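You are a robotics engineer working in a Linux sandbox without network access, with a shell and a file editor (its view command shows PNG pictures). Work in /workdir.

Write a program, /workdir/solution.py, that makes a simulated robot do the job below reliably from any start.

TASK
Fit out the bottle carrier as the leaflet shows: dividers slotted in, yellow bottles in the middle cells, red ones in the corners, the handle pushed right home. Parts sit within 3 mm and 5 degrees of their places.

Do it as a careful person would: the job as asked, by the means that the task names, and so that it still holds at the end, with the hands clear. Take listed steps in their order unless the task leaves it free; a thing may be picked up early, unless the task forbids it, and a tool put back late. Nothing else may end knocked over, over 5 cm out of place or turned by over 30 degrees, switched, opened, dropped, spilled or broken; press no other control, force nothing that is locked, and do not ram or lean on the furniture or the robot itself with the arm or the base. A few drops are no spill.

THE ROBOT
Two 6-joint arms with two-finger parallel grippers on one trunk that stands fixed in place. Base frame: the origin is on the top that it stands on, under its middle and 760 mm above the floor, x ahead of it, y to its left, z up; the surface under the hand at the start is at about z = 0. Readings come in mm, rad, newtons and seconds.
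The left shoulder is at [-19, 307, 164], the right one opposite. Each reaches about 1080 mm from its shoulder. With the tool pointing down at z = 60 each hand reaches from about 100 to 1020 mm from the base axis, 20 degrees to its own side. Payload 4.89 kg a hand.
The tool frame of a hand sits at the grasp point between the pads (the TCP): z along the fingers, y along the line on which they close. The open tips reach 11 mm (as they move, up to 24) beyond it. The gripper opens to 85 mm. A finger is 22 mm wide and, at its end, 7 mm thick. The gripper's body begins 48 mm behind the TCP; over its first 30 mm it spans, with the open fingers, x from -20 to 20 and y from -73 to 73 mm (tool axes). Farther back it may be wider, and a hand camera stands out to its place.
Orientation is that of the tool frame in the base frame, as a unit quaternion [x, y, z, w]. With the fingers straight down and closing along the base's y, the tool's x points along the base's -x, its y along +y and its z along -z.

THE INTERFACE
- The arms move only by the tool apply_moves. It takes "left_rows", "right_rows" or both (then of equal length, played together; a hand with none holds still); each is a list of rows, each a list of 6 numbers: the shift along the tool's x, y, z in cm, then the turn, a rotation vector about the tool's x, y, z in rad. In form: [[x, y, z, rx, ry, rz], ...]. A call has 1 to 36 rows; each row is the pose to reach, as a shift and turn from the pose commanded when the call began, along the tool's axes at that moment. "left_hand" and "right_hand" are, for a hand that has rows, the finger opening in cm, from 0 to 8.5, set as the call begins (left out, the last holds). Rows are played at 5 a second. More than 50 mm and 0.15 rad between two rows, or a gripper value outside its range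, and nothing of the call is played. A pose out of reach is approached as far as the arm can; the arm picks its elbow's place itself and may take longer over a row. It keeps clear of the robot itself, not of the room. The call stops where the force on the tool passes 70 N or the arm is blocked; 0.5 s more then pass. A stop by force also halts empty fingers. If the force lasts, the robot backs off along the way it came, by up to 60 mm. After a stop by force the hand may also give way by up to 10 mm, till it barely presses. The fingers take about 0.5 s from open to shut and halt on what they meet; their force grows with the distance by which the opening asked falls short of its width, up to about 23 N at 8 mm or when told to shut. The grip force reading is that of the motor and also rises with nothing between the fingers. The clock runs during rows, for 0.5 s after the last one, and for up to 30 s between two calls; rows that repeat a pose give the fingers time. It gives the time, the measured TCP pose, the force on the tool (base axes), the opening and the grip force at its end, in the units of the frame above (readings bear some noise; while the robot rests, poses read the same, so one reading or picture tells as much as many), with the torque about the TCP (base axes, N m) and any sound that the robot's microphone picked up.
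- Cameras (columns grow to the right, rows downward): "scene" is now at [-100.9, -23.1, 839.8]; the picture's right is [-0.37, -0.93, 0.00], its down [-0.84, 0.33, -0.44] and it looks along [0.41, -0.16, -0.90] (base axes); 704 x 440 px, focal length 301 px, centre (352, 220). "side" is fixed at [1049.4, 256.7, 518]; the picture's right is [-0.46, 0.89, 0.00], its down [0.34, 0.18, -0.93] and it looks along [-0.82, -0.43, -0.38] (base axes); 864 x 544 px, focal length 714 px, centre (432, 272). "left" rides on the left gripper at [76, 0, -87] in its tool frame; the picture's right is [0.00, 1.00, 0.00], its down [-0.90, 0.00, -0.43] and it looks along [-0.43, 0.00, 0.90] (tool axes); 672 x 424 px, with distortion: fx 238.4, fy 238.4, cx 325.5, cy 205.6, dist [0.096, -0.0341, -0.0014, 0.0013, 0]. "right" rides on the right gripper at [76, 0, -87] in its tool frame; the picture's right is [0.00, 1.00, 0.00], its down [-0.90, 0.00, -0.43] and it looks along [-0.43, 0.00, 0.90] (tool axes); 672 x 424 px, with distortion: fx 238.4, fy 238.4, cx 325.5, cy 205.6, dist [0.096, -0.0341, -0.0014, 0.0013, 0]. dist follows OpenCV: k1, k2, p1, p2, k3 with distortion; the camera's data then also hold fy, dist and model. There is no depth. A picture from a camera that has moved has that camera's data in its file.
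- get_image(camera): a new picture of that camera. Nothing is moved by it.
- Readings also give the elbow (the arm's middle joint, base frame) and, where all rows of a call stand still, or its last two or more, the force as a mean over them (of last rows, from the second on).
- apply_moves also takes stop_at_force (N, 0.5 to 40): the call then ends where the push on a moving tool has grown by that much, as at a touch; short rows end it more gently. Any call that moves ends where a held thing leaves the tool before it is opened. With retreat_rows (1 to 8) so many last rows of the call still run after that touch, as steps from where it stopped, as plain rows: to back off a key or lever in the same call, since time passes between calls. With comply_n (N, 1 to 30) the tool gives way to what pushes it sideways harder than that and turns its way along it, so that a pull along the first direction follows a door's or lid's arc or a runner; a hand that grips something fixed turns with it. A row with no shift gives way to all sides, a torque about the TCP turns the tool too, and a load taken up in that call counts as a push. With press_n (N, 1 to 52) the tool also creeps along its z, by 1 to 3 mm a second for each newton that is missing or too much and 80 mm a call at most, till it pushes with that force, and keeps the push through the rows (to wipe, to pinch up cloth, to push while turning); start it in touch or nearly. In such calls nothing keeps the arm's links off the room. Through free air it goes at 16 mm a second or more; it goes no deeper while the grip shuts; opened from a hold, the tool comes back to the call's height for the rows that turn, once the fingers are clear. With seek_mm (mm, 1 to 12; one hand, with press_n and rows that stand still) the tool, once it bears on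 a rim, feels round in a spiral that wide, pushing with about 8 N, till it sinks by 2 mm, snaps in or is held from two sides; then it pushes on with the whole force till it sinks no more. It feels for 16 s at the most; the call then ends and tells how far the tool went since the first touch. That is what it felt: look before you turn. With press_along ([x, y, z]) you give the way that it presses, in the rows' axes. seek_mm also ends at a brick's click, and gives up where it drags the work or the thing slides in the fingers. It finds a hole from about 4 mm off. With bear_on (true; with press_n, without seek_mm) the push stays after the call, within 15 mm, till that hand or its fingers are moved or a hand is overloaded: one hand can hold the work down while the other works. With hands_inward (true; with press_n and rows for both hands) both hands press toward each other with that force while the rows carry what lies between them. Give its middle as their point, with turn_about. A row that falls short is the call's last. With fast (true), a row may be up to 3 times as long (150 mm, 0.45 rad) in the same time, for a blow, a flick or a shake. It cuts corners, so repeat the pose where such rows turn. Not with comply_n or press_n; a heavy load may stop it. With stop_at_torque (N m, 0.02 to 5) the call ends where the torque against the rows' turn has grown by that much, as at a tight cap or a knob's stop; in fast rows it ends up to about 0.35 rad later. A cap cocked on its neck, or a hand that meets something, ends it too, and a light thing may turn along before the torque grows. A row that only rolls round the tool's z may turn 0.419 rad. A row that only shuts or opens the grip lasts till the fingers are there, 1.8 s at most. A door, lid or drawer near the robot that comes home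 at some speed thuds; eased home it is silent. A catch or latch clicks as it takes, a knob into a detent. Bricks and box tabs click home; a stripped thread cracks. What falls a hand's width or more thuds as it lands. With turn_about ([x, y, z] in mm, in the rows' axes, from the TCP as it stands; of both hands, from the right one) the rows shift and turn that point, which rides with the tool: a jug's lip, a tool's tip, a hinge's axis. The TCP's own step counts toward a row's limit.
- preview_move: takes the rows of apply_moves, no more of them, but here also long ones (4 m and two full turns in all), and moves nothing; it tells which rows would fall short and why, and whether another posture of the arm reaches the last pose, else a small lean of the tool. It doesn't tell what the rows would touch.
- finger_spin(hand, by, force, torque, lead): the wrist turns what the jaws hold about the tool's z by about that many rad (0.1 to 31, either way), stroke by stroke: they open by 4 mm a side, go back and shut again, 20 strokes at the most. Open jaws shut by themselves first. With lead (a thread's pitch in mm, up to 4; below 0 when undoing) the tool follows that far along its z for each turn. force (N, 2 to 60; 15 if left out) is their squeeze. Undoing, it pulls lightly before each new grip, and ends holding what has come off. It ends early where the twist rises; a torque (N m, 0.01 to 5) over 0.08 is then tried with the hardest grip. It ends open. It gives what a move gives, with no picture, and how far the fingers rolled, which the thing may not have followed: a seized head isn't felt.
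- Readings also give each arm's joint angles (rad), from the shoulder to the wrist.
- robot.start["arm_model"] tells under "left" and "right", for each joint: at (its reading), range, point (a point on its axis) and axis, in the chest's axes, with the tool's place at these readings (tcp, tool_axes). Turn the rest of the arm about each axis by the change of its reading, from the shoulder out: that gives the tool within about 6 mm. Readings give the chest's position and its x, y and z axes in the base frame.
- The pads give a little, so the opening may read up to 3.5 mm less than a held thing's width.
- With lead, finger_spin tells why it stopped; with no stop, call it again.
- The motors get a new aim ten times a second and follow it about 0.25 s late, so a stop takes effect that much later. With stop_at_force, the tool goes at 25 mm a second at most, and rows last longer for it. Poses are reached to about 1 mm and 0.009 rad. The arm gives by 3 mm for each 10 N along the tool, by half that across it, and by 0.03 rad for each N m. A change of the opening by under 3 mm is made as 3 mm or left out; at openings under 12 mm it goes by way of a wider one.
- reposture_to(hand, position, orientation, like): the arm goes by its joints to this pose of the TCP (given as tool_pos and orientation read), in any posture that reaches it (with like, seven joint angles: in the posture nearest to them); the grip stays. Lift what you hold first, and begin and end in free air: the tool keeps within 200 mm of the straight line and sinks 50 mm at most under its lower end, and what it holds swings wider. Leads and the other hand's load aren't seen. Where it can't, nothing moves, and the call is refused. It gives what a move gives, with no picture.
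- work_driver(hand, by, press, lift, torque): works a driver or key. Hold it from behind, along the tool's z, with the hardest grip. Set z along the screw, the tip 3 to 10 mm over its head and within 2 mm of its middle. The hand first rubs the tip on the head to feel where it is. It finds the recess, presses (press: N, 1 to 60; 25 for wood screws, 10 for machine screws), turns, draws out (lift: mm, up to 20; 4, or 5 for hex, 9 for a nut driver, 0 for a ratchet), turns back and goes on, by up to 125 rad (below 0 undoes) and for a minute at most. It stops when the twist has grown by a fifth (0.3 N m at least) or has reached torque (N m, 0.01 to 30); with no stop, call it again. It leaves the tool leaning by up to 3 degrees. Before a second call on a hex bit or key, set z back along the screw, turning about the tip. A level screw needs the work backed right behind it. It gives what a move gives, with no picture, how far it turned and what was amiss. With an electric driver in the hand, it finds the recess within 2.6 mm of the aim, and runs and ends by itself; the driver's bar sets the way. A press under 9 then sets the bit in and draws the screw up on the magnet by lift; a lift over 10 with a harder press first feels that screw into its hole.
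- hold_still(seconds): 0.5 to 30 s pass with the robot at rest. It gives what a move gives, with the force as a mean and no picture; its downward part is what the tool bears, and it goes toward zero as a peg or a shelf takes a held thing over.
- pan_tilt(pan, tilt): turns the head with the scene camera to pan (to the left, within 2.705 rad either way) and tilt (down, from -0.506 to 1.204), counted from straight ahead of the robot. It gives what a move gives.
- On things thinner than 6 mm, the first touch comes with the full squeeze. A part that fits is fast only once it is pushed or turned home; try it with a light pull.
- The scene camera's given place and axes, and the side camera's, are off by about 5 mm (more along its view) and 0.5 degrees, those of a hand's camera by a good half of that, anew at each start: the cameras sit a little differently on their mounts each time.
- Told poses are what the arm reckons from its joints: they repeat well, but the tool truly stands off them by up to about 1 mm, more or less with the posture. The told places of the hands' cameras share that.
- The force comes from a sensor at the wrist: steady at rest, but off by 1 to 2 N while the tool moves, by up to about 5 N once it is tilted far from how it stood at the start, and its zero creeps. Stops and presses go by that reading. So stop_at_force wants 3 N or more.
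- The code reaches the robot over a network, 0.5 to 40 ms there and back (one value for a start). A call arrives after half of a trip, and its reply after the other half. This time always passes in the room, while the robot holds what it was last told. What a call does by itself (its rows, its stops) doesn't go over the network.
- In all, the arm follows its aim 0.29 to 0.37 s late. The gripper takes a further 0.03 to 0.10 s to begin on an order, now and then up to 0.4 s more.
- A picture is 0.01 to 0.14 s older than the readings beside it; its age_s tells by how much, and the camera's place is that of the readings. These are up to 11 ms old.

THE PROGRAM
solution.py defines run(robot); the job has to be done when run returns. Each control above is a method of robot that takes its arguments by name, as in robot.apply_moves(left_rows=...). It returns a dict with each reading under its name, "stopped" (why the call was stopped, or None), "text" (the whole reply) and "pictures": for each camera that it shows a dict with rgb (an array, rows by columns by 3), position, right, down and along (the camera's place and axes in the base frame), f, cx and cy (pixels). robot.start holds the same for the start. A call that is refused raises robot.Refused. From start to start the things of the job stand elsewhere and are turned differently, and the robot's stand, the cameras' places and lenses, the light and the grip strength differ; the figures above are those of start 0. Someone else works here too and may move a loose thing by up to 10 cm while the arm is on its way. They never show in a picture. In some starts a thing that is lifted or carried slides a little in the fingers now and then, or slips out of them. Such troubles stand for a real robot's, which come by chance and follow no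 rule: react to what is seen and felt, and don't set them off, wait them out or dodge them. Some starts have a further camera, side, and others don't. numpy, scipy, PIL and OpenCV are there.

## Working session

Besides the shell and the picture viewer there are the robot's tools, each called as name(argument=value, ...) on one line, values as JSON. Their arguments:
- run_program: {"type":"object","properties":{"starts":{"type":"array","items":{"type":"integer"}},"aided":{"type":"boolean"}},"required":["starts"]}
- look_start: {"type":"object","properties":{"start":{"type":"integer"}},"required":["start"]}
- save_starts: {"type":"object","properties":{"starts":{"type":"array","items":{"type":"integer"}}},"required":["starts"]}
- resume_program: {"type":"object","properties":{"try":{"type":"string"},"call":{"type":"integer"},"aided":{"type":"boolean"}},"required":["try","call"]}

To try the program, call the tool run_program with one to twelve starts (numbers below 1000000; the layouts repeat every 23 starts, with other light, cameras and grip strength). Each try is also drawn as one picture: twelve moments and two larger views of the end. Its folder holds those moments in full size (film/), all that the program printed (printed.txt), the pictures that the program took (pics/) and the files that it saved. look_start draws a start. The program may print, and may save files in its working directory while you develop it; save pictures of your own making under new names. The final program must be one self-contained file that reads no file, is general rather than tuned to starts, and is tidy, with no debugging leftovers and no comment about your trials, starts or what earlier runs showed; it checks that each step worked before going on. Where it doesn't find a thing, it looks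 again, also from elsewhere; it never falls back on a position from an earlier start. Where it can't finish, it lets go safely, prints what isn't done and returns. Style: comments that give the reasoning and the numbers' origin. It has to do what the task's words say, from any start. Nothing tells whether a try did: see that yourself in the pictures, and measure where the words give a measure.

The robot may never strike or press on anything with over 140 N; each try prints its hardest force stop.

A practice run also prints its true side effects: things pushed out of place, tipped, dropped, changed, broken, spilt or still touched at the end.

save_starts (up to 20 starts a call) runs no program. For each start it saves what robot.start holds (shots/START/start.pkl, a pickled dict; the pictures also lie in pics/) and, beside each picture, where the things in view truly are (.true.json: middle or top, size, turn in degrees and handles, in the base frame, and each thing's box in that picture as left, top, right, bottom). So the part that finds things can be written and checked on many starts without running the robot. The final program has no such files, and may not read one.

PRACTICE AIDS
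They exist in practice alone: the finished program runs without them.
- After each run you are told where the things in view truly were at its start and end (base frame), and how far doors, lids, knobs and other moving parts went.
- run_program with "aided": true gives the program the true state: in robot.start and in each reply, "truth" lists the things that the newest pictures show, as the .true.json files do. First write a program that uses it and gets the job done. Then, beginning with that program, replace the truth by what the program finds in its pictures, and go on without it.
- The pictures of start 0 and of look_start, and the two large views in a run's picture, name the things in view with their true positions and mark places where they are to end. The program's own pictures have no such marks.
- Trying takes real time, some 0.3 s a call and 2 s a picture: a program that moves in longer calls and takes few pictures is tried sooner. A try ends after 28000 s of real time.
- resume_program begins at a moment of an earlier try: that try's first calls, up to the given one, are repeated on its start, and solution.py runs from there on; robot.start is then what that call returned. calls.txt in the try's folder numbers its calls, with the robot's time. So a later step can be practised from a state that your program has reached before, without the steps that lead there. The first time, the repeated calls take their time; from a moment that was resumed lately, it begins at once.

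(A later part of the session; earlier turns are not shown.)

run_program(starts=[257,258,259,264,265,266,267,269,270,271,272,274])

```text
start 257: the program ran to its end; ended at 666 s after 250 calls; force stops 0; side effects: none; picture: runs/049_start257/film.png
truly, at the start (base frame, mm): long divider middle [390.0, 150.0, 52.0], turned -90.0 degrees; short divider middle [267.0, 159.0, 60.0], turned 0.0 degrees; short divider middle [268.0, 69.0, 60.0], turned 0.0 degrees; carrier handle middle [164.0, 148.0, 31.0], turned -180.0 degrees; small red bottle middle [315.0, -401.0, 97.0], turned -109.0 degrees; small yellow bottle middle [311.0, -489.0, 97.0], turned -92.0 degrees; small red bottle middle [304.0, -310.0, 97.0], turned -106.0 degrees; small red bottle middle [218.0, -485.0, 97.0], turned -109.0 degrees; small yellow bottle middle [195.0, -316.0, 97.0], turned -175.0 degrees; small red bottle middle [221.0, -398.0, 97.0], turned -75.0 degrees; bottle carrier middle [225.0, -117.0, 110.0], turned -90.0 degrees; bottle board middle [268.0, -400.0, 7.0], turned -92.0 degrees; glass middle [580.0, 115.0, 45.0], turned 168.0 degrees; bottle carrier leaflet middle [542.0, -466.0, 133.0], turned -90.0 degrees; water carafe middle [610.0, 228.0, 105.0], turned 180.0 degrees
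truly, at the end (base frame, mm): long divider middle [225.0, -117.0, 46.0], turned -90.0 degrees; short divider middle [225.0, -84.0, 54.0], turned 0.0 degrees; short divider middle [225.0, -150.0, 54.0], turned 0.0 degrees; carrier handle middle [224.0, -120.0, 199.0], turned -180.0 degrees; small red bottle middle [192.0, -183.0, 91.0], turned -65.0 degrees; small yellow bottle middle [193.0, -116.0, 91.0], turned -33.0 degrees; small red bottle middle [258.0, -182.0, 91.0], turned -76.0 degrees; small red bottle middle [257.0, -52.0, 91.0], turned -109.0 degrees; small yellow bottle middle [258.0, -117.0, 91.0], turned -144.0 degrees; small red bottle middle [192.0, -51.0, 91.0], turned -165.0 degrees
The carrier is fitted out.

start 258: the program ran to its end; ended at 669 s after 251 calls; force stops 0; side effects: none; picture: runs/049_start258/film.png
truly, at the start (base frame, mm): long divider middle [390.0, 170.0, 52.0], turned -89.0 degrees; short divider middle [267.0, 178.0, 60.0], turned 1.0 degrees; short divider middle [269.0, 88.0, 60.0], turned 1.0 degrees; carrier handle middle [164.0, 165.0, 31.0], turned -179.0 degrees; small red bottle middle [304.0, -402.0, 97.0], turned -111.0 degrees; small yellow bottle middle [283.0, -504.0, 97.0], turned 83.0 degrees; small red bottle middle [238.0, -340.0, 97.0], turned -157.0 degrees; small red bottle middle [203.0, -504.0, 97.0], turned 113.0 degrees; small yellow bottle middle [198.0, -294.0, 97.0], turned -78.0 degrees; small red bottle middle [210.0, -395.0, 97.0], turned -77.0 degrees; bottle carrier middle [225.0, -117.0, 110.0], turned -90.0 degrees; bottle board middle [257.0, -399.0, 7.0], turned -94.0 degrees; divider board middle [285.0, 168.0, 19.0], turned -89.0 degrees; bottle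 carrier leaflet middle [550.0, -452.0, 133.0], turned -90.0 degrees; glass middle [607.0, 120.0, 45.0], turned 164.0 degrees; water carafe middle [610.0, 228.0, 105.0], turned 180.0 degrees
truly, at the end (base frame, mm): long divider middle [225.0, -116.0, 46.0], turned -89.0 degrees; short divider middle [225.0, -83.0, 54.0], turned 0.0 degrees; short divider middle [226.0, -149.0, 54.0], turned 1.0 degrees; carrier handle middle [225.0, -119.0, 199.0], turned -180.0 degrees; small red bottle middle [192.0, -183.0, 91.0], turned -66.0 degrees; small yellow bottle middle [259.0, -116.0, 91.0], turned 129.0 degrees; small red bottle middle [259.0, -181.0, 91.0], turned -111.0 degrees; small red bottle middle [258.0, -52.0, 91.0], turned 99.0 degrees; small yellow bottle middle [191.0, -116.0, 91.0], turned -48.0 degrees; small red bottle middle [191.0, -51.0, 91.0], turned 165.0 degrees
The carrier is fitted out.

start 259: the program ran to its end; ended at 711 s after 266 calls; force stops 0; side effects: none; picture: runs/049_start259/film.png
truly, at the start (base frame, mm): long divider middle [376.0, 159.0, 52.0], turned -92.0 degrees; short divider middle [253.0, 173.0, 60.0], turned -2.0 degrees; short divider middle [250.0, 83.0, 60.0], turned -2.0 degrees; carrier handle middle [149.0, 164.0, 31.0], turned 178.0 degrees; small red bottle middle [318.0, -409.0, 97.0], turned -107.0 degrees; small yellow bottle middle [304.0, -496.0, 97.0], turned -94.0 degrees; small red bottle middle [436.0, -365.0, 28.0], turned -162.0 degrees; small red bottle middle [223.0, -498.0, 97.0], turned -107.0 degrees; small yellow bottle middle [224.0, -321.0, 97.0], turned -90.0 degrees; small red bottle middle [224.0, -409.0, 97.0], turned -73.0 degrees; bottle carrier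 middle [225.0, -117.0, 110.0], turned -90.0 degrees; bottle board middle [270.0, -409.0, 7.0], turned -90.0 degrees; divider board middle [271.0, 162.0, 19.0], turned -92.0 degrees; glass middle [606.0, 121.0, 45.0], turned 166.0 degrees; water carafe middle [610.0, 228.0, 105.0], turned 180.0 degrees
truly, at the end (base frame, mm): long divider middle [225.0, -116.0, 46.0], turned -90.0 degrees; short divider middle [225.0, -149.0, 54.0], turned 0.0 degrees; short divider middle [225.0, -83.0, 54.0], turned 0.0 degrees; carrier handle middle [225.0, -120.0, 199.0], turned 180.0 degrees; small red bottle middle [193.0, -181.0, 91.0], turned -65.0 degrees; small yellow bottle middle [192.0, -116.0, 91.0], turned -26.0 degrees; small red bottle middle [258.0, -51.0, 91.0], turned -176.0 degrees; small red bottle middle [191.0, -51.0, 91.0], turned -124.0 degrees; small yellow bottle middle [258.0, -117.0, 91.0], turned -46.0 degrees; small red bottle middle [258.0, -182.0, 91.0], turned -13.0 degrees
The carrier is fitted out.

start 264: the program ran to its end; ended at 661 s after 251 calls; force stops 0; side effects: none; picture: runs/049_start264/film.png
truly, at the start (base frame, mm): long divider middle [386.0, 267.0, 52.0], turned -88.0 degrees; short divider middle [263.0, 273.0, 60.0], turned 2.0 degrees; short divider middle [266.0, 183.0, 60.0], turned 2.0 degrees; carrier handle middle [160.0, 258.0, 31.0], turned -178.0 degrees; small red bottle middle [312.0, -304.0, 97.0], turned -104.0 degrees; small yellow bottle middle [309.0, -394.0, 97.0], turned -91.0 degrees; small red bottle middle [313.0, -218.0, 97.0], turned -74.0 degrees; small red bottle middle [215.0, -392.0, 97.0], turned -108.0 degrees; small yellow bottle middle [219.0, -216.0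, 97.0], turned -91.0 degrees; small red bottle middle [217.0, -304.0, 97.0], turned -74.0 degrees; bottle carrier leaflet middle [545.0, -388.0, 133.0], turned -92.0 degrees; glass middle [568.0, 191.0, 45.0], turned 155.0 degrees; bottle carrier middle [225.0, -17.0, 110.0], turned -90.0 degrees; water carafe middle [610.0, 328.0, 105.0], turned 180.0 degrees
truly, at the end (base frame, mm): long divider middle [225.0, -15.0, 46.0], turned -90.0 degrees; short divider middle [225.0, 18.0, 54.0], turned 0.0 degrees; short divider middle [225.0, -48.0, 54.0], turned 0.0 degrees; carrier handle middle [225.0, -18.0, 199.0], turned 180.0 degrees; small red bottle middle [258.0, -80.0, 91.0], turned -59.0 degrees; small yellow bottle middle [192.0, -15.0, 91.0], turned -31.0 degrees; small red bottle middle [192.0, -81.0, 91.0], turned -60.0 degrees; small red bottle middle [257.0, 51.0, 91.0], turned 177.0 degrees; small yellow bottle middle [257.0, -15.0, 91.0], turned -76.0 degrees; small red bottle middle [192.0, 51.0, 91.0], turned -15.0 degrees
The carrier is fitted out.

start 265: the program ran to its end; ended at 661 s after 252 calls; force stops 0; side effects: none; picture: runs/049_start265/film.png
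truly, at the start (base frame, mm): long divider middle [390.0, 248.0, 52.0], turned -92.0 degrees; short divider middle [267.0, 262.0, 60.0], turned -2.0 degrees; short divider middle [265.0, 172.0, 60.0], turned -2.0 degrees; carrier handle middle [163.0, 254.0, 31.0], turned 178.0 degrees; small red bottle middle [317.0, -287.0, 97.0], turned -107.0 degrees; small yellow bottle middle [317.0, -375.0, 97.0], turned -90.0 degrees; small red bottle middle [317.0, -199.0, 97.0], turned -73.0 degrees; small red bottle middle [223.0, -375.0, 97.0], turned -107.0 degrees; small yellow bottle middle [223.0, -199.0, 97.0], turned -90.0 degrees; small red bottle middle [223.0, -287.0, 97.0], turned -73.0 degrees; bottle carrier leaflet middle [546.0, -378.0, 133.0], turned -92.0 degrees; glass middle [606.0, 222.0, 45.0], turned 173.0 degrees; water carafe middle [610.0, 328.0, 105.0], turned 180.0 degrees; divider board middle [285.0, 251.0, 19.0], turned -92.0 degrees; apple middle [592.0, 504.0, 37.0], turned -179.0 degrees; fruit bowl middle [555.0, 503.0, 36.0], turned 180.0 degrees
truly, at the end (base frame, mm): long divider middle [225.0, -17.0, 46.0], turned -90.0 degrees; short divider middle [225.0, -50.0, 54.0], turned 0.0 degrees; short divider middle [225.0, 16.0, 54.0], turned 0.0 degrees; carrier handle middle [225.0, -20.0, 200.0], turned -180.0 degrees; small red bottle middle [192.0, -83.0, 91.0], turned -77.0 degrees; small yellow bottle middle [192.0, -16.0, 91.0], turned -30.0 degrees; small red bottle middle [258.0, -82.0, 91.0], turned -58.0 degrees; small red bottle middle [258.0, 49.0, 91.0], turned 178.0 degrees; small yellow bottle middle [258.0, -18.0, 91.0], turned -75.0 degrees; small red bottle middle [191.0, 50.0, 91.0], turned -28.0 degrees
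The carrier is fitted out.

start 266: the program ran to its end; ended at 664 s after 252 calls; force stops 0; side effects: none; picture: runs/049_start266/film.png
truly, at the start (base frame, mm): long divider middle [389.0, 157.0, 52.0], turned -91.0 degrees; short divider middle [267.0, 169.0, 60.0], turned -1.0 degrees; short divider middle [265.0, 79.0, 60.0], turned -1.0 degrees; carrier handle middle [163.0, 160.0, 31.0], turned 179.0 degrees; small red bottle middle [314.0, -401.0, 97.0], turned -104.0 degrees; small yellow bottle middle [344.0, -498.0, 97.0], turned -45.0 degrees; small red bottle middle [326.0, -294.0, 97.0], turned -93.0 degrees; small red bottle middle [224.0, -495.0, 97.0], turned -104.0 degrees; small yellow bottle middle [215.0, -319.0, 97.0], turned -87.0 degrees; small red bottle middle [220.0, -407.0, 97.0], turned -70.0 degrees; glass middle [599.0, 85.0, 45.0], turned 149.0 degrees; bottle board middle [267.0, -404.0, 7.0], turned -87.0 degrees; bottle carrier leaflet middle [550.0, -411.0, 133.0], turned -89.0 degrees; water carafe middle [610.0, 228.0, 105.0], turned 180.0 degrees; bottle carrier middle [225.0, -117.0, 110.0], turned -90.0 degrees
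truly, at the end (base frame, mm): long divider middle [225.0, -116.0, 46.0], turned -90.0 degrees; short divider middle [224.0, -149.0, 54.0], turned 0.0 degrees; short divider middle [225.0, -83.0, 54.0], turned 0.0 degrees; carrier handle middle [224.0, -119.0, 199.0], turned 180.0 degrees; small red bottle middle [258.0, -182.0, 91.0], turned -59.0 degrees; small yellow bottle middle [191.0, -115.0, 91.0], turned 15.0 degrees; small red bottle middle [191.0, -181.0, 91.0], turned -78.0 degrees; small red bottle middle [192.0, -51.0, 91.0], turned 166.0 degrees; small yellow bottle middle [258.0, -115.0, 91.0], turned -42.0 degrees; small red bottle middle [259.0, -49.0, 91.0], turned -129.0 degrees
The carrier is fitted out.

start 267: the program ran to its end; ended at 679 s after 252 calls; force stops 0; side effects: none; picture: runs/049_start267/film.png
truly, at the start (base frame, mm): long divider middle [388.0, 242.0, 52.0], turned -92.0 degrees; short divider middle [266.0, 255.0, 60.0], turned -2.0 degrees; short divider middle [263.0, 165.0, 60.0], turned -2.0 degrees; carrier handle middle [162.0, 247.0, 31.0], turned 178.0 degrees; small red bottle middle [317.0, -287.0, 97.0], turned -107.0 degrees; small yellow bottle middle [290.0, -371.0, 97.0], turned -5.0 degrees; small red bottle middle [317.0, -199.0, 97.0], turned -73.0 degrees; small red bottle middle [216.0, -407.0, 97.0], turned -93.0 degrees; small yellow bottle middle [223.0, -199.0, 97.0], turned -90.0 degrees; small red bottle middle [223.0, -287.0, 97.0], turned -73.0 degrees; glass middle [558.0, 167.0, 45.0], turned 151.0 degrees; bottle carrier leaflet middle [549.0, -365.0, 133.0], turned -92.0 degrees; water carafe middle [610.0, 328.0, 105.0], turned 180.0 degrees; bottle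 board middle [270.0, -287.0, 7.0], turned -90.0 degrees; divider board middle [283.0, 245.0, 19.0], turned -92.0 degrees; bottle carrier middle [225.0, -17.0, 110.0], turned -90.0 degrees
truly, at the end (base frame, mm): long divider middle [225.0, -16.0, 46.0], turned -90.0 degrees; short divider middle [225.0, -49.0, 54.0], turned 0.0 degrees; short divider middle [225.0, 17.0, 54.0], turned 0.0 degrees; carrier handle middle [225.0, -19.0, 199.0], turned -180.0 degrees; small red bottle middle [192.0, -81.0, 91.0], turned -77.0 degrees; small yellow bottle middle [191.0, -16.0, 91.0], turned 59.0 degrees; small red bottle middle [258.0, -81.0, 91.0], turned -58.0 degrees; small red bottle middle [258.0, 50.0, 91.0], turned -167.0 degrees; small yellow bottle middle [258.0, -16.0, 91.0], turned -75.0 degrees; small red bottle middle [191.0, 50.0, 91.0], turned -28.0 degrees
The carrier is fitted out.

start 269: the program ran to its end; ended at 689 s after 261 calls; force stops 0; side effects: none; picture: runs/049_start269/film.png
truly, at the start (base frame, mm): long divider middle [384.0, 194.0, 52.0], turned -89.0 degrees; short divider middle [261.0, 201.0, 60.0], turned 1.0 degrees; short divider middle [263.0, 111.0, 60.0], turned 1.0 degrees; carrier handle middle [157.0, 187.0, 31.0], turned -179.0 degrees; small red bottle middle [317.0, -337.0, 97.0], turned -107.0 degrees; small yellow bottle middle [317.0, -425.0, 97.0], turned -90.0 degrees; small red bottle middle [317.0, -249.0, 97.0], turned -70.0 degrees; small red bottle middle [222.0, -425.0, 97.0], turned -106.0 degrees; small yellow bottle middle [223.0, -249.0, 97.0], turned -90.0 degrees; small red bottle middle [223.0, -337.0, 97.0], turned -73.0 degrees; bottle carrier leaflet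 middle [549.0, -396.0, 133.0], turned -88.0 degrees; glass middle [603.0, 142.0, 45.0], turned 171.0 degrees; water carafe middle [610.0, 278.0, 105.0], turned -180.0 degrees; bottle carrier middle [225.0, -67.0, 110.0], turned -90.0 degrees; divider board middle [279.0, 191.0, 19.0], turned -89.0 degrees; bottle board middle [270.0, -337.0, 7.0], turned -90.0 degrees
truly, at the end (base frame, mm): long divider middle [224.0, -66.0, 46.0], turned -88.0 degrees; short divider middle [223.0, -34.0, 54.0], turned 1.0 degrees; short divider middle [225.0, -99.0, 54.0], turned 1.0 degrees; carrier handle middle [223.0, -69.0, 199.0], turned -179.0 degrees; small red bottle middle [257.0, -131.0, 91.0], turned -61.0 degrees; small yellow bottle middle [191.0, -67.0, 91.0], turned -26.0 degrees; small red bottle middle [192.0, -134.0, 91.0], turned -54.0 degrees; small red bottle middle [255.0, 0.0, 91.0], turned -150.0 degrees; small yellow bottle middle [256.0, -65.0, 91.0], turned -70.0 degrees; small red bottle middle [188.0, -1.0, 91.0], turned -16.0 degrees
The carrier is fitted out.

start 270: the program ran to its end; ended at 687 s after 253 calls; force stops 0; side effects: none; picture: runs/049_start270/film.png
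truly, at the start (base frame, mm): long divider middle [388.0, 162.0, 52.0], turned -92.0 degrees; short divider middle [266.0, 177.0, 60.0], turned -2.0 degrees; short divider middle [262.0, 87.0, 60.0], turned -2.0 degrees; carrier handle middle [162.0, 170.0, 31.0], turned 178.0 degrees; small red bottle middle [319.0, -402.0, 97.0], turned -104.0 degrees; small yellow bottle middle [323.0, -490.0, 97.0], turned -87.0 degrees; small red bottle middle [302.0, -310.0, 97.0], turned -86.0 degrees; small red bottle middle [229.0, -495.0, 97.0], turned -104.0 degrees; small yellow bottle middle [221.0, -319.0, 97.0], turned -87.0 degrees; small red bottle middle [225.0, -407.0, 97.0], turned -70.0 degrees; bottle carrier leaflet middle [550.0, -422.0, 133.0], turned -91.0 degrees; bottle board middle [272.0, -404.0, 7.0], turned -87.0 degrees; glass middle [572.0, 88.0, 45.0], turned -174.0 degrees; water carafe middle [610.0, 228.0, 105.0], turned 180.0 degrees; bottle carrier middle [225.0, -117.0, 110.0], turned -90.0 degrees
truly, at the end (base frame, mm): long divider middle [225.0, -116.0, 46.0], turned -90.0 degrees; short divider middle [225.0, -149.0, 54.0], turned 0.0 degrees; short divider middle [225.0, -83.0, 54.0], turned 0.0 degrees; carrier handle middle [225.0, -119.0, 200.0], turned -180.0 degrees; small red bottle middle [194.0, -183.0, 91.0], turned -59.0 degrees; small yellow bottle middle [193.0, -116.0, 91.0], turned -27.0 degrees; small red bottle middle [258.0, -181.0, 91.0], turned -56.0 degrees; small red bottle middle [191.0, -50.0, 91.0], turned -178.0 degrees; small yellow bottle middle [258.0, -115.0, 91.0], turned -42.0 degrees; small red bottle middle [258.0, -50.0, 91.0], turned -112.0 degrees
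The carrier is fitted out.

start 271: the program ran to its end; ended at 672 s after 256 calls; force stops 0; side effects: none; picture: runs/049_start271/film.png
truly, at the start (base frame, mm): long divider middle [398.0, 238.0, 52.0], turned -93.0 degrees; short divider middle [275.0, 253.0, 60.0], turned -3.0 degrees; short divider middle [271.0, 163.0, 60.0], turned -3.0 degrees; carrier handle middle [171.0, 247.0, 31.0], turned 177.0 degrees; small red bottle middle [316.0, -292.0, 97.0], turned -106.0 degrees; small yellow bottle middle [316.0, -380.0, 97.0], turned -90.0 degrees; small red bottle middle [298.0, -198.0, 97.0], turned -95.0 degrees; small red bottle middle [222.0, -381.0, 97.0], turned -107.0 degrees; small yellow bottle middle [221.0, -205.0, 97.0], turned -90.0 degrees; small red bottle middle [222.0, -293.0, 97.0], turned -73.0 degrees; bottle carrier leaflet middle [555.0, -374.0, 133.0], turned -89.0 degrees; glass middle [581.0, 210.0, 45.0], turned -178.0 degrees; water carafe middle [610.0, 328.0, 105.0], turned -180.0 degrees; bottle carrier middle [225.0, -17.0, 110.0], turned -90.0 degrees; divider board middle [293.0, 243.0, 19.0], turned -93.0 degrees
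truly, at the end (base frame, mm): long divider middle [226.0, -16.0, 46.0], turned -90.0 degrees; short divider middle [226.0, -49.0, 54.0], turned 0.0 degrees; short divider middle [226.0, 17.0, 54.0], turned 0.0 degrees; carrier handle middle [226.0, -19.0, 199.0], turned -180.0 degrees; small red bottle middle [191.0, -83.0, 91.0], turned -77.0 degrees; small yellow bottle middle [193.0, -16.0, 91.0], turned -29.0 degrees; small red bottle middle [257.0, -81.0, 91.0], turned -80.0 degrees; small red bottle middle [193.0, 50.0, 91.0], turned 164.0 degrees; small yellow bottle middle [258.0, -16.0, 91.0], turned -75.0 degrees; small red bottle middle [258.0, 51.0, 91.0], turned -27.0 degrees
The carrier is fitted out.

start 272: the program ran to its end; ended at 675 s after 252 calls; force stops 0; side effects: none; picture: runs/049_start272/film.png
truly, at the start (base frame, mm): long divider middle [394.0, 241.0, 52.0], turned -92.0 degrees; short divider middle [272.0, 256.0, 60.0], turned -2.0 degrees; short divider middle [268.0, 166.0, 60.0], turned -2.0 degrees; carrier handle middle [168.0, 249.0, 31.0], turned 178.0 degrees; small red bottle middle [317.0, -287.0, 97.0], turned -107.0 degrees; small yellow bottle middle [317.0, -375.0, 97.0], turned -90.0 degrees; small red bottle middle [317.0, -199.0, 97.0], turned -73.0 degrees; small red bottle middle [215.0, -400.0, 97.0], turned 84.0 degrees; small yellow bottle middle [223.0, -199.0, 97.0], turned -90.0 degrees; small red bottle middle [223.0, -287.0, 97.0], turned -73.0 degrees; bottle carrier leaflet middle [551.0, -387.0, 133.0], turned -87.0 degrees; glass middle [581.0, 209.0, 45.0], turned 161.0 degrees; water carafe middle [610.0, 328.0, 105.0], turned 180.0 degrees
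truly, at the end (base frame, mm): long divider middle [225.0, -17.0, 46.0], turned -90.0 degrees; short divider middle [225.0, -50.0, 54.0], turned 0.0 degrees; short divider middle [225.0, 16.0, 54.0], turned 0.0 degrees; carrier handle middle [225.0, -20.0, 200.0], turned -180.0 degrees; small red bottle middle [258.0, -84.0, 91.0], turned -77.0 degrees; small yellow bottle middle [192.0, -17.0, 91.0], turned -31.0 degrees; small red bottle middle [192.0, -82.0, 91.0], turned -58.0 degrees; small red bottle middle [258.0, 50.0, 91.0], turned 11.0 degrees; small yellow bottle middle [257.0, -19.0, 91.0], turned -76.0 degrees; small red bottle middle [192.0, 49.0, 91.0], turned -28.0 degrees
The carrier is fitted out.

start 274: the program ran to its end; ended at 674 s after 257 calls; force stops 0; side effects: none; picture: runs/049_start274/film.png
truly, at the start (base frame, mm): long divider middle [372.0, 178.0, 52.0], turned -80.0 degrees; short divider middle [249.0, 167.0, 60.0], turned 10.0 degrees; short divider middle [264.0, 78.0, 60.0], turned 10.0 degrees; carrier handle middle [149.0, 138.0, 31.0], turned -170.0 degrees; small red bottle middle [307.0, -403.0, 97.0], turned -110.0 degrees; small yellow bottle middle [320.0, -496.0, 97.0], turned 143.0 degrees; small red bottle middle [329.0, -294.0, 97.0], turned -175.0 degrees; small red bottle middle [209.0, -487.0, 97.0], turned -110.0 degrees; small yellow bottle middle [217.0, -311.0, 97.0], turned -93.0 degrees; small red bottle middle [213.0, -399.0, 97.0], turned -76.0 degrees; glass middle [585.0, 81.0, 45.0], turned 159.0 degrees; bottle board middle [260.0, -401.0, 7.0], turned -93.0 degrees; bottle carrier middle [225.0, -117.0, 110.0], turned -90.0 degrees; water carafe middle [610.0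, 228.0, 105.0], turned -180.0 degrees; divider board middle [268.0, 160.0, 19.0], turned -80.0 degrees; bottle carrier leaflet middle [547.0, -463.0, 133.0], turned -88.0 degrees
truly, at the end (base frame, mm): long divider middle [225.0, -116.0, 46.0], turned -90.0 degrees; short divider middle [225.0, -83.0, 54.0], turned 0.0 degrees; short divider middle [226.0, -149.0, 54.0], turned 0.0 degrees; carrier handle middle [226.0, -119.0, 199.0], turned -180.0 degrees; small red bottle middle [259.0, -182.0, 91.0], turned -65.0 degrees; small yellow bottle middle [192.0, -116.0, 91.0], turned -158.0 degrees; small red bottle middle [192.0, -183.0, 91.0], turned -160.0 degrees; small red bottle middle [259.0, -50.0, 91.0], turned -140.0 degrees; small yellow bottle middle [259.0, -116.0, 91.0], turned -47.0 degrees; small red bottle middle [192.0, -52.0, 91.0], turned 165.0 degrees
The carrier is fitted out.
```

View /workdir/runs/049_start259/film.png

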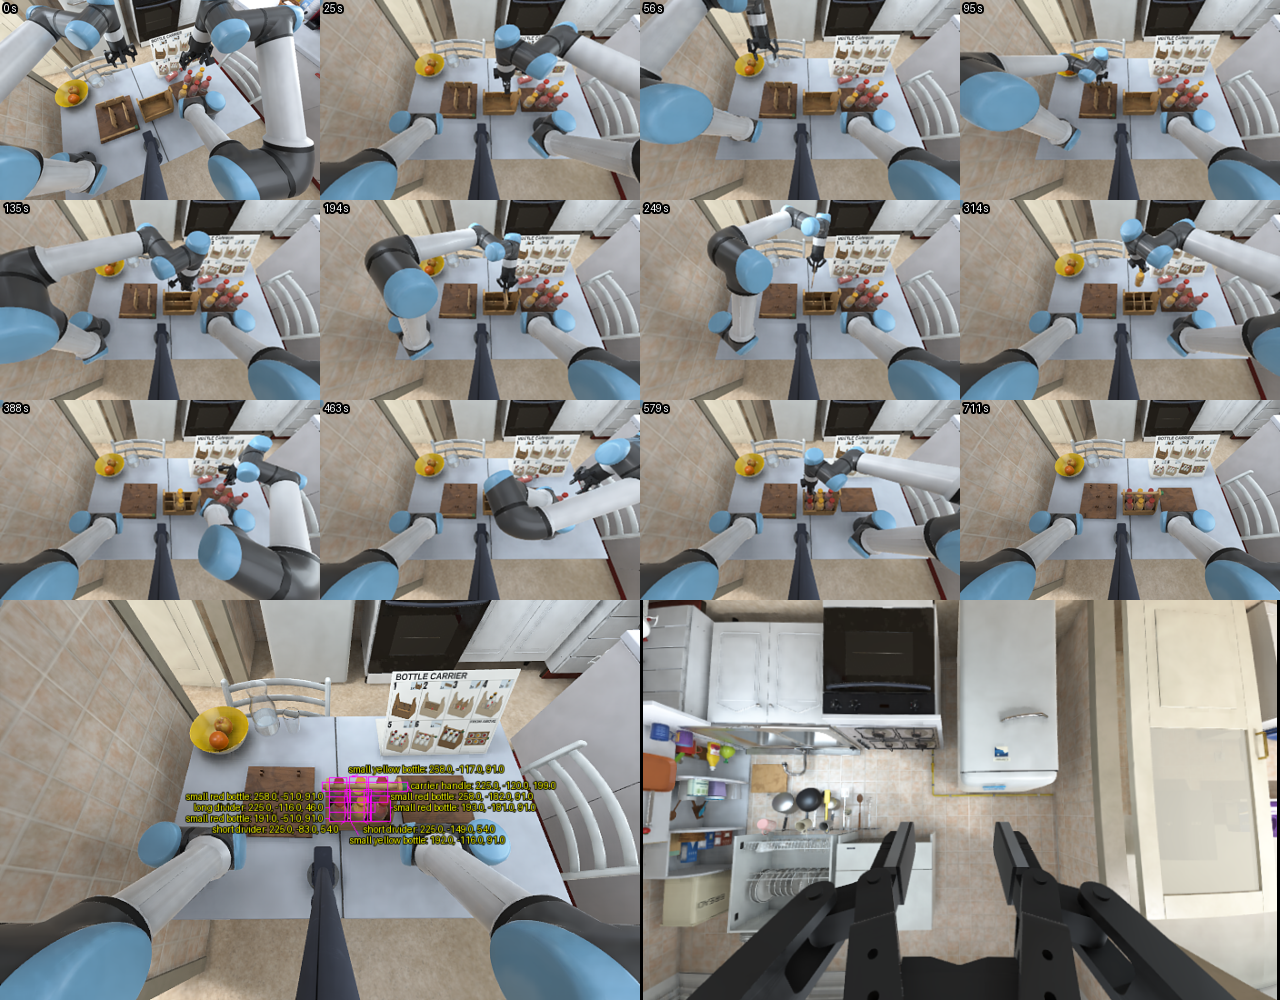

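run_program(starts=[301,318,335,352,369,386,403,420,437,454,471,488])

```text
start 301: the program ran to its end; ended at 655 s after 250 calls; force stops 0; side effects: none; picture: runs/050_start301/film.png
truly, at the start (base frame, mm): long divider middle [385.0, 176.0, 52.0], turned -86.0 degrees; short divider middle [262.0, 178.0, 60.0], turned 4.0 degrees; short divider middle [268.0, 88.0, 60.0], turned 4.0 degrees; carrier handle middle [159.0, 160.0, 31.0], turned -176.0 degrees; small red bottle middle [317.0, -387.0, 97.0], turned -107.0 degrees; small yellow bottle middle [341.0, -496.0, 97.0], turned -44.0 degrees; small red bottle middle [317.0, -300.0, 97.0], turned -74.0 degrees; small red bottle middle [223.0, -475.0, 97.0], turned -107.0 degrees; small yellow bottle middle [223.0, -299.0, 97.0], turned -90.0 degrees; small red bottle middle [223.0, -387.0, 97.0], turned -73.0 degrees; glass middle [583.0, 105.0, 45.0], turned -173.0 degrees; water carafe middle [610.0, 228.0, 105.0], turned 180.0 degrees; bottle board middle [270.0, -387.0, 7.0], turned -90.0 degrees; bottle carrier leaflet middle [550.0, -419.0, 133.0], turned -89.0 degrees; bottle carrier middle [225.0, -117.0, 110.0], turned -90.0 degrees; divider board middle [280.0, 169.0, 19.0], turned -86.0 degrees
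truly, at the end (base frame, mm): long divider middle [225.0, -117.0, 46.0], turned -90.0 degrees; short divider middle [225.0, -84.0, 54.0], turned 0.0 degrees; short divider middle [226.0, -150.0, 54.0], turned 0.0 degrees; carrier handle middle [225.0, -120.0, 199.0], turned 180.0 degrees; small red bottle middle [191.0, -183.0, 91.0], turned -62.0 degrees; small yellow bottle middle [191.0, -117.0, 91.0], turned 16.0 degrees; small red bottle middle [257.0, -184.0, 91.0], turned -44.0 degrees; small red bottle middle [259.0, -53.0, 91.0], turned -122.0 degrees; small yellow bottle middle [257.0, -117.0, 91.0], turned -59.0 degrees; small red bottle middle [193.0, -52.0, 91.0], turned -163.0 degrees
The carrier is fitted out.

start 318: the program ran to its end; ended at 682 s after 255 calls; force stops 0; side effects: none; picture: runs/050_start318/film.png
truly, at the start (base frame, mm): long divider middle [394.0, 241.0, 52.0], turned -92.0 degrees; short divider middle [272.0, 256.0, 60.0], turned -2.0 degrees; short divider middle [268.0, 166.0, 60.0], turned -2.0 degrees; carrier handle middle [168.0, 249.0, 31.0], turned 178.0 degrees; small red bottle middle [317.0, -287.0, 97.0], turned -107.0 degrees; small yellow bottle middle [317.0, -375.0, 97.0], turned -90.0 degrees; small red bottle middle [317.0, -199.0, 97.0], turned -73.0 degrees; small red bottle middle [215.0, -400.0, 97.0], turned 84.0 degrees; small yellow bottle middle [223.0, -199.0, 97.0], turned -90.0 degrees; small red bottle middle [223.0, -287.0, 97.0], turned -73.0 degrees; bottle carrier leaflet middle [551.0, -388.0, 133.0], turned -87.0 degrees; glass middle [581.0, 209.0, 45.0], turned 161.0 degrees; water carafe middle [610.0, 328.0, 105.0], turned 180.0 degrees
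truly, at the end (base frame, mm): long divider middle [226.0, -17.0, 46.0], turned -90.0 degrees; short divider middle [226.0, -50.0, 54.0], turned 0.0 degrees; short divider middle [225.0, 16.0, 54.0], turned 0.0 degrees; carrier handle middle [226.0, -20.0, 199.0], turned -180.0 degrees; small red bottle middle [192.0, -82.0, 91.0], turned -77.0 degrees; small yellow bottle middle [193.0, -17.0, 91.0], turned -30.0 degrees; small red bottle middle [258.0, -83.0, 91.0], turned -58.0 degrees; small red bottle middle [259.0, 49.0, 91.0], turned 13.0 degrees; small yellow bottle middle [258.0, -17.0, 91.0], turned -75.0 degrees; small red bottle middle [192.0, 48.0, 91.0], turned -28.0 degrees
The carrier is fitted out.

start 335: the program ran to its end; ended at 678 s after 251 calls; force stops 0; side effects: none; picture: runs/050_start335/film.png
truly, at the start (base frame, mm): long divider middle [389.0, 157.0, 52.0], turned -91.0 degrees; short divider middle [267.0, 169.0, 60.0], turned -1.0 degrees; short divider middle [265.0, 79.0, 60.0], turned -1.0 degrees; carrier handle middle [163.0, 160.0, 31.0], turned 179.0 degrees; small red bottle middle [314.0, -401.0, 97.0], turned -104.0 degrees; small yellow bottle middle [344.0, -498.0, 97.0], turned -45.0 degrees; small red bottle middle [326.0, -294.0, 97.0], turned -93.0 degrees; small red bottle middle [224.0, -495.0, 97.0], turned -104.0 degrees; small yellow bottle middle [215.0, -319.0, 97.0], turned -87.0 degrees; small red bottle middle [220.0, -407.0, 97.0], turned -70.0 degrees; bottle carrier middle [225.0, -117.0, 110.0], turned -90.0 degrees; bottle carrier leaflet middle [550.0, -411.0, 133.0], turned -89.0 degrees; bottle board middle [267.0, -404.0, 7.0], turned -87.0 degrees; glass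 middle [599.0, 85.0, 45.0], turned 149.0 degrees; divider board middle [284.0, 159.0, 19.0], turned -91.0 degrees; water carafe middle [610.0, 228.0, 105.0], turned 180.0 degrees
truly, at the end (base frame, mm): long divider middle [225.0, -115.0, 46.0], turned -90.0 degrees; short divider middle [225.0, -148.0, 54.0], turned 0.0 degrees; short divider middle [225.0, -82.0, 54.0], turned 0.0 degrees; carrier handle middle [225.0, -118.0, 200.0], turned -180.0 degrees; small red bottle middle [258.0, -180.0, 91.0], turned -59.0 degrees; small yellow bottle middle [193.0, -116.0, 91.0], turned 15.0 degrees; small red bottle middle [193.0, -181.0, 91.0], turned -77.0 degrees; small red bottle middle [192.0, -50.0, 91.0], turned 167.0 degrees; small yellow bottle middle [258.0, -114.0, 91.0], turned -42.0 degrees; small red bottle middle [257.0, -48.0, 91.0], turned -129.0 degrees
The carrier is fitted out.

start 352: the program ran to its end; ended at 688 s after 258 calls; force stops 0; side effects: none; picture: runs/050_start352/film.png
truly, at the start (base frame, mm): long divider middle [391.0, 151.0, 52.0], turned -90.0 degrees; short divider middle [268.0, 162.0, 60.0], turned 0.0 degrees; short divider middle [267.0, 72.0, 60.0], turned 0.0 degrees; carrier handle middle [164.0, 151.0, 31.0], turned 180.0 degrees; small red bottle middle [319.0, -408.0, 97.0], turned -107.0 degrees; small yellow bottle middle [319.0, -496.0, 97.0], turned -90.0 degrees; small red bottle middle [309.0, -291.0, 97.0], turned 170.0 degrees; small red bottle middle [225.0, -497.0, 97.0], turned -107.0 degrees; small yellow bottle middle [224.0, -321.0, 97.0], turned -90.0 degrees; small red bottle middle [225.0, -409.0, 97.0], turned -73.0 degrees; bottle board middle [272.0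, -408.0, 7.0], turned -90.0 degrees; bottle carrier middle [225.0, -117.0, 110.0], turned -90.0 degrees; bottle carrier leaflet middle [551.0, -459.0, 133.0], turned -91.0 degrees; glass middle [600.0, 77.0, 45.0], turned 179.0 degrees; divider board middle [286.0, 152.0, 19.0], turned -90.0 degrees
truly, at the end (base frame, mm): long divider middle [226.0, -116.0, 46.0], turned -90.0 degrees; short divider middle [226.0, -149.0, 54.0], turned 0.0 degrees; short divider middle [226.0, -83.0, 54.0], turned 0.0 degrees; carrier handle middle [226.0, -119.0, 199.0], turned 180.0 degrees; small red bottle middle [193.0, -183.0, 91.0], turned -61.0 degrees; small yellow bottle middle [193.0, -116.0, 91.0], turned -14.0 degrees; small red bottle middle [259.0, -181.0, 91.0], turned -159.0 degrees; small red bottle middle [191.0, -50.0, 91.0], turned 179.0 degrees; small yellow bottle middle [257.0, -116.0, 91.0], turned -44.0 degrees; small red bottle middle [257.0, -49.0, 91.0], turned -115.0 degrees
The carrier is fitted out.

start 369: the program ran to its end; ended at 665 s after 251 calls; force stops 0; side effects: none; picture: runs/050_start369/film.png
truly, at the start (base frame, mm): long divider middle [375.0, 225.0, 52.0], turned -87.0 degrees; short divider middle [252.0, 228.0, 60.0], turned 3.0 degrees; short divider middle [257.0, 139.0, 60.0], turned 3.0 degrees; carrier handle middle [149.0, 212.0, 31.0], turned -177.0 degrees; small red bottle middle [311.0, -343.0, 97.0], turned -104.0 degrees; small yellow bottle middle [316.0, -431.0, 97.0], turned -87.0 degrees; small red bottle middle [306.0, -256.0, 97.0], turned -69.0 degrees; small red bottle middle [222.0, -437.0, 97.0], turned -104.0 degrees; small yellow bottle middle [212.0, -261.0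, 97.0], turned -87.0 degrees; small red bottle middle [217.0, -349.0, 97.0], turned -70.0 degrees; bottle carrier leaflet middle [549.0, -395.0, 133.0], turned -91.0 degrees; glass middle [591.0, 160.0, 45.0], turned 171.0 degrees; water carafe middle [610.0, 278.0, 105.0], turned 180.0 degrees
truly, at the end (base frame, mm): long divider middle [225.0, -67.0, 46.0], turned -90.0 degrees; short divider middle [225.0, -33.0, 54.0], turned 0.0 degrees; short divider middle [225.0, -100.0, 54.0], turned 0.0 degrees; carrier handle middle [224.0, -70.0, 199.0], turned -180.0 degrees; small red bottle middle [192.0, -133.0, 91.0], turned -59.0 degrees; small yellow bottle middle [191.0, -69.0, 91.0], turned -27.0 degrees; small red bottle middle [258.0, -132.0, 91.0], turned -40.0 degrees; small red bottle middle [192.0, -2.0, 91.0], turned 151.0 degrees; small yellow bottle middle [257.0, -67.0, 91.0], turned -57.0 degrees; small red bottle middle [258.0, -1.0, 91.0], turned -125.0 degrees
The carrier is fitted out.

start 386: the program ran to its end; ended at 684 s after 252 calls; force stops 0; side effects: none; picture: runs/050_start386/film.png
truly, at the start (base frame, mm): long divider middle [398.0, 238.0, 52.0], turned -93.0 degrees; short divider middle [275.0, 253.0, 60.0], turned -3.0 degrees; short divider middle [271.0, 163.0, 60.0], turned -3.0 degrees; carrier handle middle [171.0, 247.0, 31.0], turned 177.0 degrees; small red bottle middle [316.0, -292.0, 97.0], turned -106.0 degrees; small yellow bottle middle [316.0, -380.0, 97.0], turned -90.0 degrees; small red bottle middle [298.0, -198.0, 97.0], turned -95.0 degrees; small red bottle middle [222.0, -381.0, 97.0], turned -107.0 degrees; small yellow bottle middle [221.0, -205.0, 97.0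], turned -90.0 degrees; small red bottle middle [222.0, -293.0, 97.0], turned -73.0 degrees; bottle carrier leaflet middle [555.0, -374.0, 133.0], turned -89.0 degrees; glass middle [581.0, 210.0, 45.0], turned -178.0 degrees; water carafe middle [610.0, 328.0, 105.0], turned -180.0 degrees; bottle board middle [269.0, -292.0, 7.0], turned -90.0 degrees; divider board middle [293.0, 243.0, 19.0], turned -93.0 degrees; bottle carrier middle [225.0, -17.0, 110.0], turned -90.0 degrees
truly, at the end (base frame, mm): long divider middle [225.0, -15.0, 46.0], turned -90.0 degrees; short divider middle [225.0, -48.0, 54.0], turned 0.0 degrees; short divider middle [225.0, 18.0, 54.0], turned 0.0 degrees; carrier handle middle [225.0, -18.0, 199.0], turned -180.0 degrees; small red bottle middle [191.0, -82.0, 91.0], turned -77.0 degrees; small yellow bottle middle [192.0, -15.0, 91.0], turned -30.0 degrees; small red bottle middle [259.0, -81.0, 91.0], turned -80.0 degrees; small red bottle middle [191.0, 50.0, 91.0], turned 164.0 degrees; small yellow bottle middle [257.0, -15.0, 91.0], turned -75.0 degrees; small red bottle middle [260.0, 50.0, 91.0], turned -28.0 degrees
The carrier is fitted out.

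start 403: the program ran to its end; ended at 687 s after 253 calls; force stops 0; side effects: none; picture: runs/050_start403/film.png
truly, at the start (base frame, mm): long divider middle [390.0, 248.0, 52.0], turned -92.0 degrees; short divider middle [267.0, 262.0, 60.0], turned -2.0 degrees; short divider middle [264.0, 172.0, 60.0], turned -2.0 degrees; carrier handle middle [163.0, 254.0, 31.0], turned 178.0 degrees; small red bottle middle [317.0, -287.0, 97.0], turned -107.0 degrees; small yellow bottle middle [317.0, -375.0, 97.0], turned -90.0 degrees; small red bottle middle [317.0, -199.0, 97.0], turned -73.0 degrees; small red bottle middle [223.0, -375.0, 97.0], turned -107.0 degrees; small yellow bottle middle [223.0, -199.0, 97.0], turned -90.0 degrees; small red bottle middle [223.0, -287.0, 97.0], turned -73.0 degrees; bottle carrier leaflet middle [546.0, -378.0, 133.0], turned -92.0 degrees; water carafe middle [610.0, 328.0, 105.0], turned 180.0 degrees; glass middle [606.0, 222.0, 45.0], turned 173.0 degrees; divider board middle [285.0, 252.0, 19.0], turned -92.0 degrees
truly, at the end (base frame, mm): long divider middle [226.0, -17.0, 46.0], turned -90.0 degrees; short divider middle [226.0, -50.0, 54.0], turned 0.0 degrees; short divider middle [226.0, 16.0, 54.0], turned 0.0 degrees; carrier handle middle [225.0, -19.0, 200.0], turned -180.0 degrees; small red bottle middle [192.0, -83.0, 91.0], turned -77.0 degrees; small yellow bottle middle [193.0, -16.0, 91.0], turned -30.0 degrees; small red bottle middle [259.0, -83.0, 91.0], turned -58.0 degrees; small red bottle middle [192.0, 49.0, 91.0], turned 148.0 degrees; small yellow bottle middle [259.0, -19.0, 91.0], turned -75.0 degrees; small red bottle middle [259.0, 49.0, 91.0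], turned -27.0 degrees
The carrier is fitted out.

start 420: the program ran to its end; ended at 2204 s after 734 calls; force stops 0; side effects: none; picture: runs/050_start420/film.png
truly, at the start (base frame, mm): long divider middle [376.0, 159.0, 52.0], turned -92.0 degrees; short divider middle [253.0, 173.0, 60.0], turned -2.0 degrees; short divider middle [250.0, 83.0, 60.0], turned -2.0 degrees; carrier handle middle [149.0, 164.0, 31.0], turned 178.0 degrees; small red bottle middle [318.0, -409.0, 97.0], turned -107.0 degrees; small yellow bottle middle [304.0, -496.0, 97.0], turned -94.0 degrees; small red bottle middle [436.0, -365.0, 28.0], turned -162.0 degrees; small red bottle middle [223.0, -498.0, 97.0], turned -107.0 degrees; small yellow bottle middle [224.0, -321.0, 97.0], turned -90.0 degrees; small red bottle middle [224.0, -409.0, 97.0], turned -73.0 degrees; bottle carrier leaflet middle [561.0, -445.0, 133.0], turned -89.0 degrees; glass middle [606.0, 121.0, 45.0], turned 166.0 degrees; water carafe middle [610.0, 228.0, 105.0], turned 180.0 degrees; bottle board middle [270.0, -409.0, 7.0], turned -90.0 degrees
truly, at the end (base frame, mm): long divider middle [200.0, -116.0, 46.0], turned -85.0 degrees; short divider middle [203.0, -149.0, 54.0], turned 5.0 degrees; short divider middle [197.0, -83.0, 54.0], turned -175.0 degrees; carrier handle middle [149.0, 164.0, 31.0], turned 178.0 degrees; small red bottle middle [318.0, -410.0, 97.0], turned -107.0 degrees; small yellow bottle middle [164.0, -116.0, 92.0], turned -29.0 degrees; small red bottle middle [436.0, -365.0, 28.0], turned -162.0 degrees; small red bottle middle [223.0, -498.0, 97.0], turned -107.0 degrees; small yellow bottle middle [203.0, -121.0, 143.0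], turned -87.0 degrees; small red bottle middle [224.0, -409.0, 97.0], turned -73.0 degrees; bottle carrier leaflet middle [561.0, -445.0, 133.0], turned -89.0 degrees; bottle board middle [270.0, -409.0, 7.0], turned -90.0 degrees
The short divider: the carrier has been moved. Looking again.
The yellow bottle: it is not in its place. Looking again.
The yellow bottle: it did not go into its opening. Looking again.
The yellow bottle: it did not go into its opening. Looking again.
The yellow bottle: it did not go into its opening. Looking again.
The yellow bottle: it is not in its place. Looking again.
The yellow bottle: it was not found. Looking again.
The yellow bottle: it was not found. Looking again.
The yellow bottle: it was not found. Looking again.
The yellow bottle: it was not found. Looking again.
The yellow bottle: it was not found. Looking again.
The yellow bottle: it was not found. Looking again.
The yellow bottle: there is no room to stand it up. Looking again.
Stopped: the yellow bottle could not be put in.
Not done: yellow bottle, yellow bottle, red bottle, red bottle, red bottle, red bottle, handle.

start 437: the program ran to its end; ended at 673 s after 251 calls; force stops 0; side effects: none; picture: runs/050_start437/film.png
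truly, at the start (base frame, mm): long divider middle [392.0, 163.0, 52.0], turned -90.0 degrees; short divider middle [269.0, 174.0, 60.0], turned 0.0 degrees; short divider middle [269.0, 84.0, 60.0], turned 0.0 degrees; carrier handle middle [166.0, 163.0, 31.0], turned 180.0 degrees; small red bottle middle [317.0, -387.0, 97.0], turned -107.0 degrees; small yellow bottle middle [317.0, -475.0, 97.0], turned -90.0 degrees; small red bottle middle [317.0, -297.0, 97.0], turned -74.0 degrees; small red bottle middle [209.0, -504.0, 97.0], turned -30.0 degrees; small yellow bottle middle [223.0, -299.0, 97.0], turned -90.0 degrees; small red bottle middle [223.0, -387.0, 97.0], turned -73.0 degrees; glass middle [614.0, 113.0, 45.0], turned -180.0 degrees; bottle board middle [270.0, -387.0, 7.0], turned -90.0 degrees; water carafe middle [610.0, 228.0, 105.0], turned -180.0 degrees; bottle carrier leaflet middle [546.0, -437.0, 133.0], turned -89.0 degrees; bottle carrier middle [225.0, -117.0, 110.0], turned -90.0 degrees; divider board middle [287.0, 164.0, 19.0], turned -90.0 degrees
truly, at the end (base frame, mm): long divider middle [225.0, -116.0, 46.0], turned -90.0 degrees; short divider middle [225.0, -149.0, 54.0], turned 0.0 degrees; short divider middle [225.0, -83.0, 54.0], turned 0.0 degrees; carrier handle middle [225.0, -119.0, 200.0], turned -180.0 degrees; small red bottle middle [192.0, -182.0, 91.0], turned -62.0 degrees; small yellow bottle middle [191.0, -116.0, 91.0], turned -30.0 degrees; small red bottle middle [258.0, -182.0, 91.0], turned -44.0 degrees; small red bottle middle [258.0, -50.0, 91.0], turned -45.0 degrees; small yellow bottle middle [258.0, -116.0, 91.0], turned -60.0 degrees; small red bottle middle [192.0, -51.0, 91.0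], turned -148.0 degrees
The carrier is fitted out.

start 454: the program ran to its end; ended at 764 s after 295 calls; force stops 0; side effects: none; picture: runs/050_start454/film.png
truly, at the start (base frame, mm): long divider middle [388.0, 162.0, 52.0], turned -92.0 degrees; short divider middle [266.0, 177.0, 60.0], turned -2.0 degrees; short divider middle [262.0, 87.0, 60.0], turned -2.0 degrees; carrier handle middle [162.0, 170.0, 31.0], turned 178.0 degrees; small red bottle middle [319.0, -402.0, 97.0], turned -104.0 degrees; small yellow bottle middle [323.0, -490.0, 97.0], turned -87.0 degrees; small red bottle middle [302.0, -310.0, 97.0], turned -86.0 degrees; small red bottle middle [229.0, -495.0, 97.0], turned -104.0 degrees; small yellow bottle middle [221.0, -319.0, 97.0], turned -87.0 degrees; small red bottle middle [225.0, -407.0, 97.0], turned -70.0 degrees; bottle board middle [272.0, -404.0, 7.0], turned -87.0 degrees; bottle carrier leaflet middle [550.0, -422.0, 133.0], turned -91.0 degrees; bottle carrier middle [225.0, -117.0, 110.0], turned -90.0 degrees; glass middle [572.0, 88.0, 45.0], turned -174.0 degrees; divider board middle [284.0, 166.0, 19.0], turned -92.0 degrees
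truly, at the end (base frame, mm): long divider middle [226.0, -106.0, 46.0], turned -90.0 degrees; short divider middle [226.0, -139.0, 54.0], turned 0.0 degrees; short divider middle [226.0, -73.0, 54.0], turned 0.0 degrees; carrier handle middle [226.0, -109.0, 199.0], turned 180.0 degrees; small red bottle middle [192.0, -172.0, 91.0], turned -59.0 degrees; small yellow bottle middle [193.0, -106.0, 91.0], turned -27.0 degrees; small red bottle middle [259.0, -172.0, 91.0], turned -62.0 degrees; small red bottle middle [193.0, -42.0, 91.0], turned -174.0 degrees; small yellow bottle middle [258.0, -107.0, 91.0], turned -43.0 degrees; small red bottle middle [259.0, -41.0, 91.0], turned -113.0 degrees
The red bottle: it has been moved. Looking again.
The carrier is fitted out.

start 471: the program ran to its end; ended at 698 s after 273 calls; force stops 0; side effects: none; picture: runs/050_start471/film.png
truly, at the start (base frame, mm): long divider middle [387.0, 267.0, 52.0], turned -88.0 degrees; short divider middle [263.0, 273.0, 60.0], turned 2.0 degrees; short divider middle [266.0, 183.0, 60.0], turned 2.0 degrees; carrier handle middle [160.0, 258.0, 31.0], turned -178.0 degrees; small red bottle middle [312.0, -304.0, 97.0], turned -104.0 degrees; small yellow bottle middle [309.0, -394.0, 97.0], turned -91.0 degrees; small red bottle middle [313.0, -218.0, 97.0], turned -74.0 degrees; small red bottle middle [215.0, -392.0, 97.0], turned -108.0 degrees; small yellow bottle middle [219.0, -216.0, 97.0], turned -91.0 degrees; small red bottle middle [217.0, -304.0, 97.0], turned -74.0 degrees; bottle carrier leaflet middle [545.0, -389.0, 133.0], turned -92.0 degrees; glass middle [568.0, 191.0, 45.0], turned 155.0 degrees; water carafe middle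 [610.0, 328.0, 105.0], turned 180.0 degrees; bottle board middle [264.0, -305.0, 7.0], turned -91.0 degrees; bottle carrier middle [225.0, -17.0, 110.0], turned -90.0 degrees
truly, at the end (base frame, mm): long divider middle [225.0, -17.0, 46.0], turned -90.0 degrees; short divider middle [225.0, 16.0, 54.0], turned 0.0 degrees; short divider middle [225.0, -50.0, 54.0], turned 0.0 degrees; carrier handle middle [225.0, -20.0, 200.0], turned -180.0 degrees; small red bottle middle [258.0, -82.0, 91.0], turned -63.0 degrees; small yellow bottle middle [192.0, -16.0, 91.0], turned -32.0 degrees; small red bottle middle [192.0, -82.0, 91.0], turned -60.0 degrees; small red bottle middle [258.0, 49.0, 91.0], turned 177.0 degrees; small yellow bottle middle [259.0, -17.0, 91.0], turned -76.0 degrees; small red bottle middle [192.0, 50.0, 91.0], turned -12.0 degrees
The short divider: it slipped from the fingers. Looking again.
The carrier is fitted out.

start 488: the program ran to its end; ended at 673 s after 252 calls; force stops 0; side effects: none; picture: runs/050_start488/film.png
truly, at the start (base frame, mm): long divider middle [390.0, 170.0, 52.0], turned -89.0 degrees; short divider middle [267.0, 178.0, 60.0], turned 1.0 degrees; short divider middle [269.0, 88.0, 60.0], turned 1.0 degrees; carrier handle middle [164.0, 165.0, 31.0], turned -179.0 degrees; small red bottle middle [304.0, -402.0, 97.0], turned -111.0 degrees; small yellow bottle middle [283.0, -504.0, 97.0], turned 83.0 degrees; small red bottle middle [238.0, -340.0, 97.0], turned -157.0 degrees; small red bottle middle [203.0, -504.0, 97.0], turned 113.0 degrees; small yellow bottle middle [198.0, -294.0, 97.0], turned -78.0 degrees; small red bottle middle [210.0, -395.0, 97.0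], turned -77.0 degrees; bottle carrier middle [225.0, -117.0, 110.0], turned -90.0 degrees; bottle board middle [257.0, -399.0, 7.0], turned -94.0 degrees; divider board middle [285.0, 168.0, 19.0], turned -89.0 degrees; glass middle [607.0, 120.0, 45.0], turned 164.0 degrees; water carafe middle [610.0, 228.0, 105.0], turned 180.0 degrees
truly, at the end (base frame, mm): long divider middle [225.0, -115.0, 46.0], turned -90.0 degrees; short divider middle [225.0, -82.0, 54.0], turned 0.0 degrees; short divider middle [225.0, -147.0, 54.0], turned 0.0 degrees; carrier handle middle [225.0, -117.0, 199.0], turned -180.0 degrees; small red bottle middle [192.0, -179.0, 91.0], turned -67.0 degrees; small yellow bottle middle [257.0, -115.0, 91.0], turned 158.0 degrees; small red bottle middle [257.0, -181.0, 91.0], turned -112.0 degrees; small red bottle middle [258.0, -48.0, 91.0], turned 98.0 degrees; small yellow bottle middle [192.0, -114.0, 91.0], turned -48.0 degrees; small red bottle middle [192.0, -48.0, 91.0], turned 163.0 degrees
The carrier is fitted out.
```

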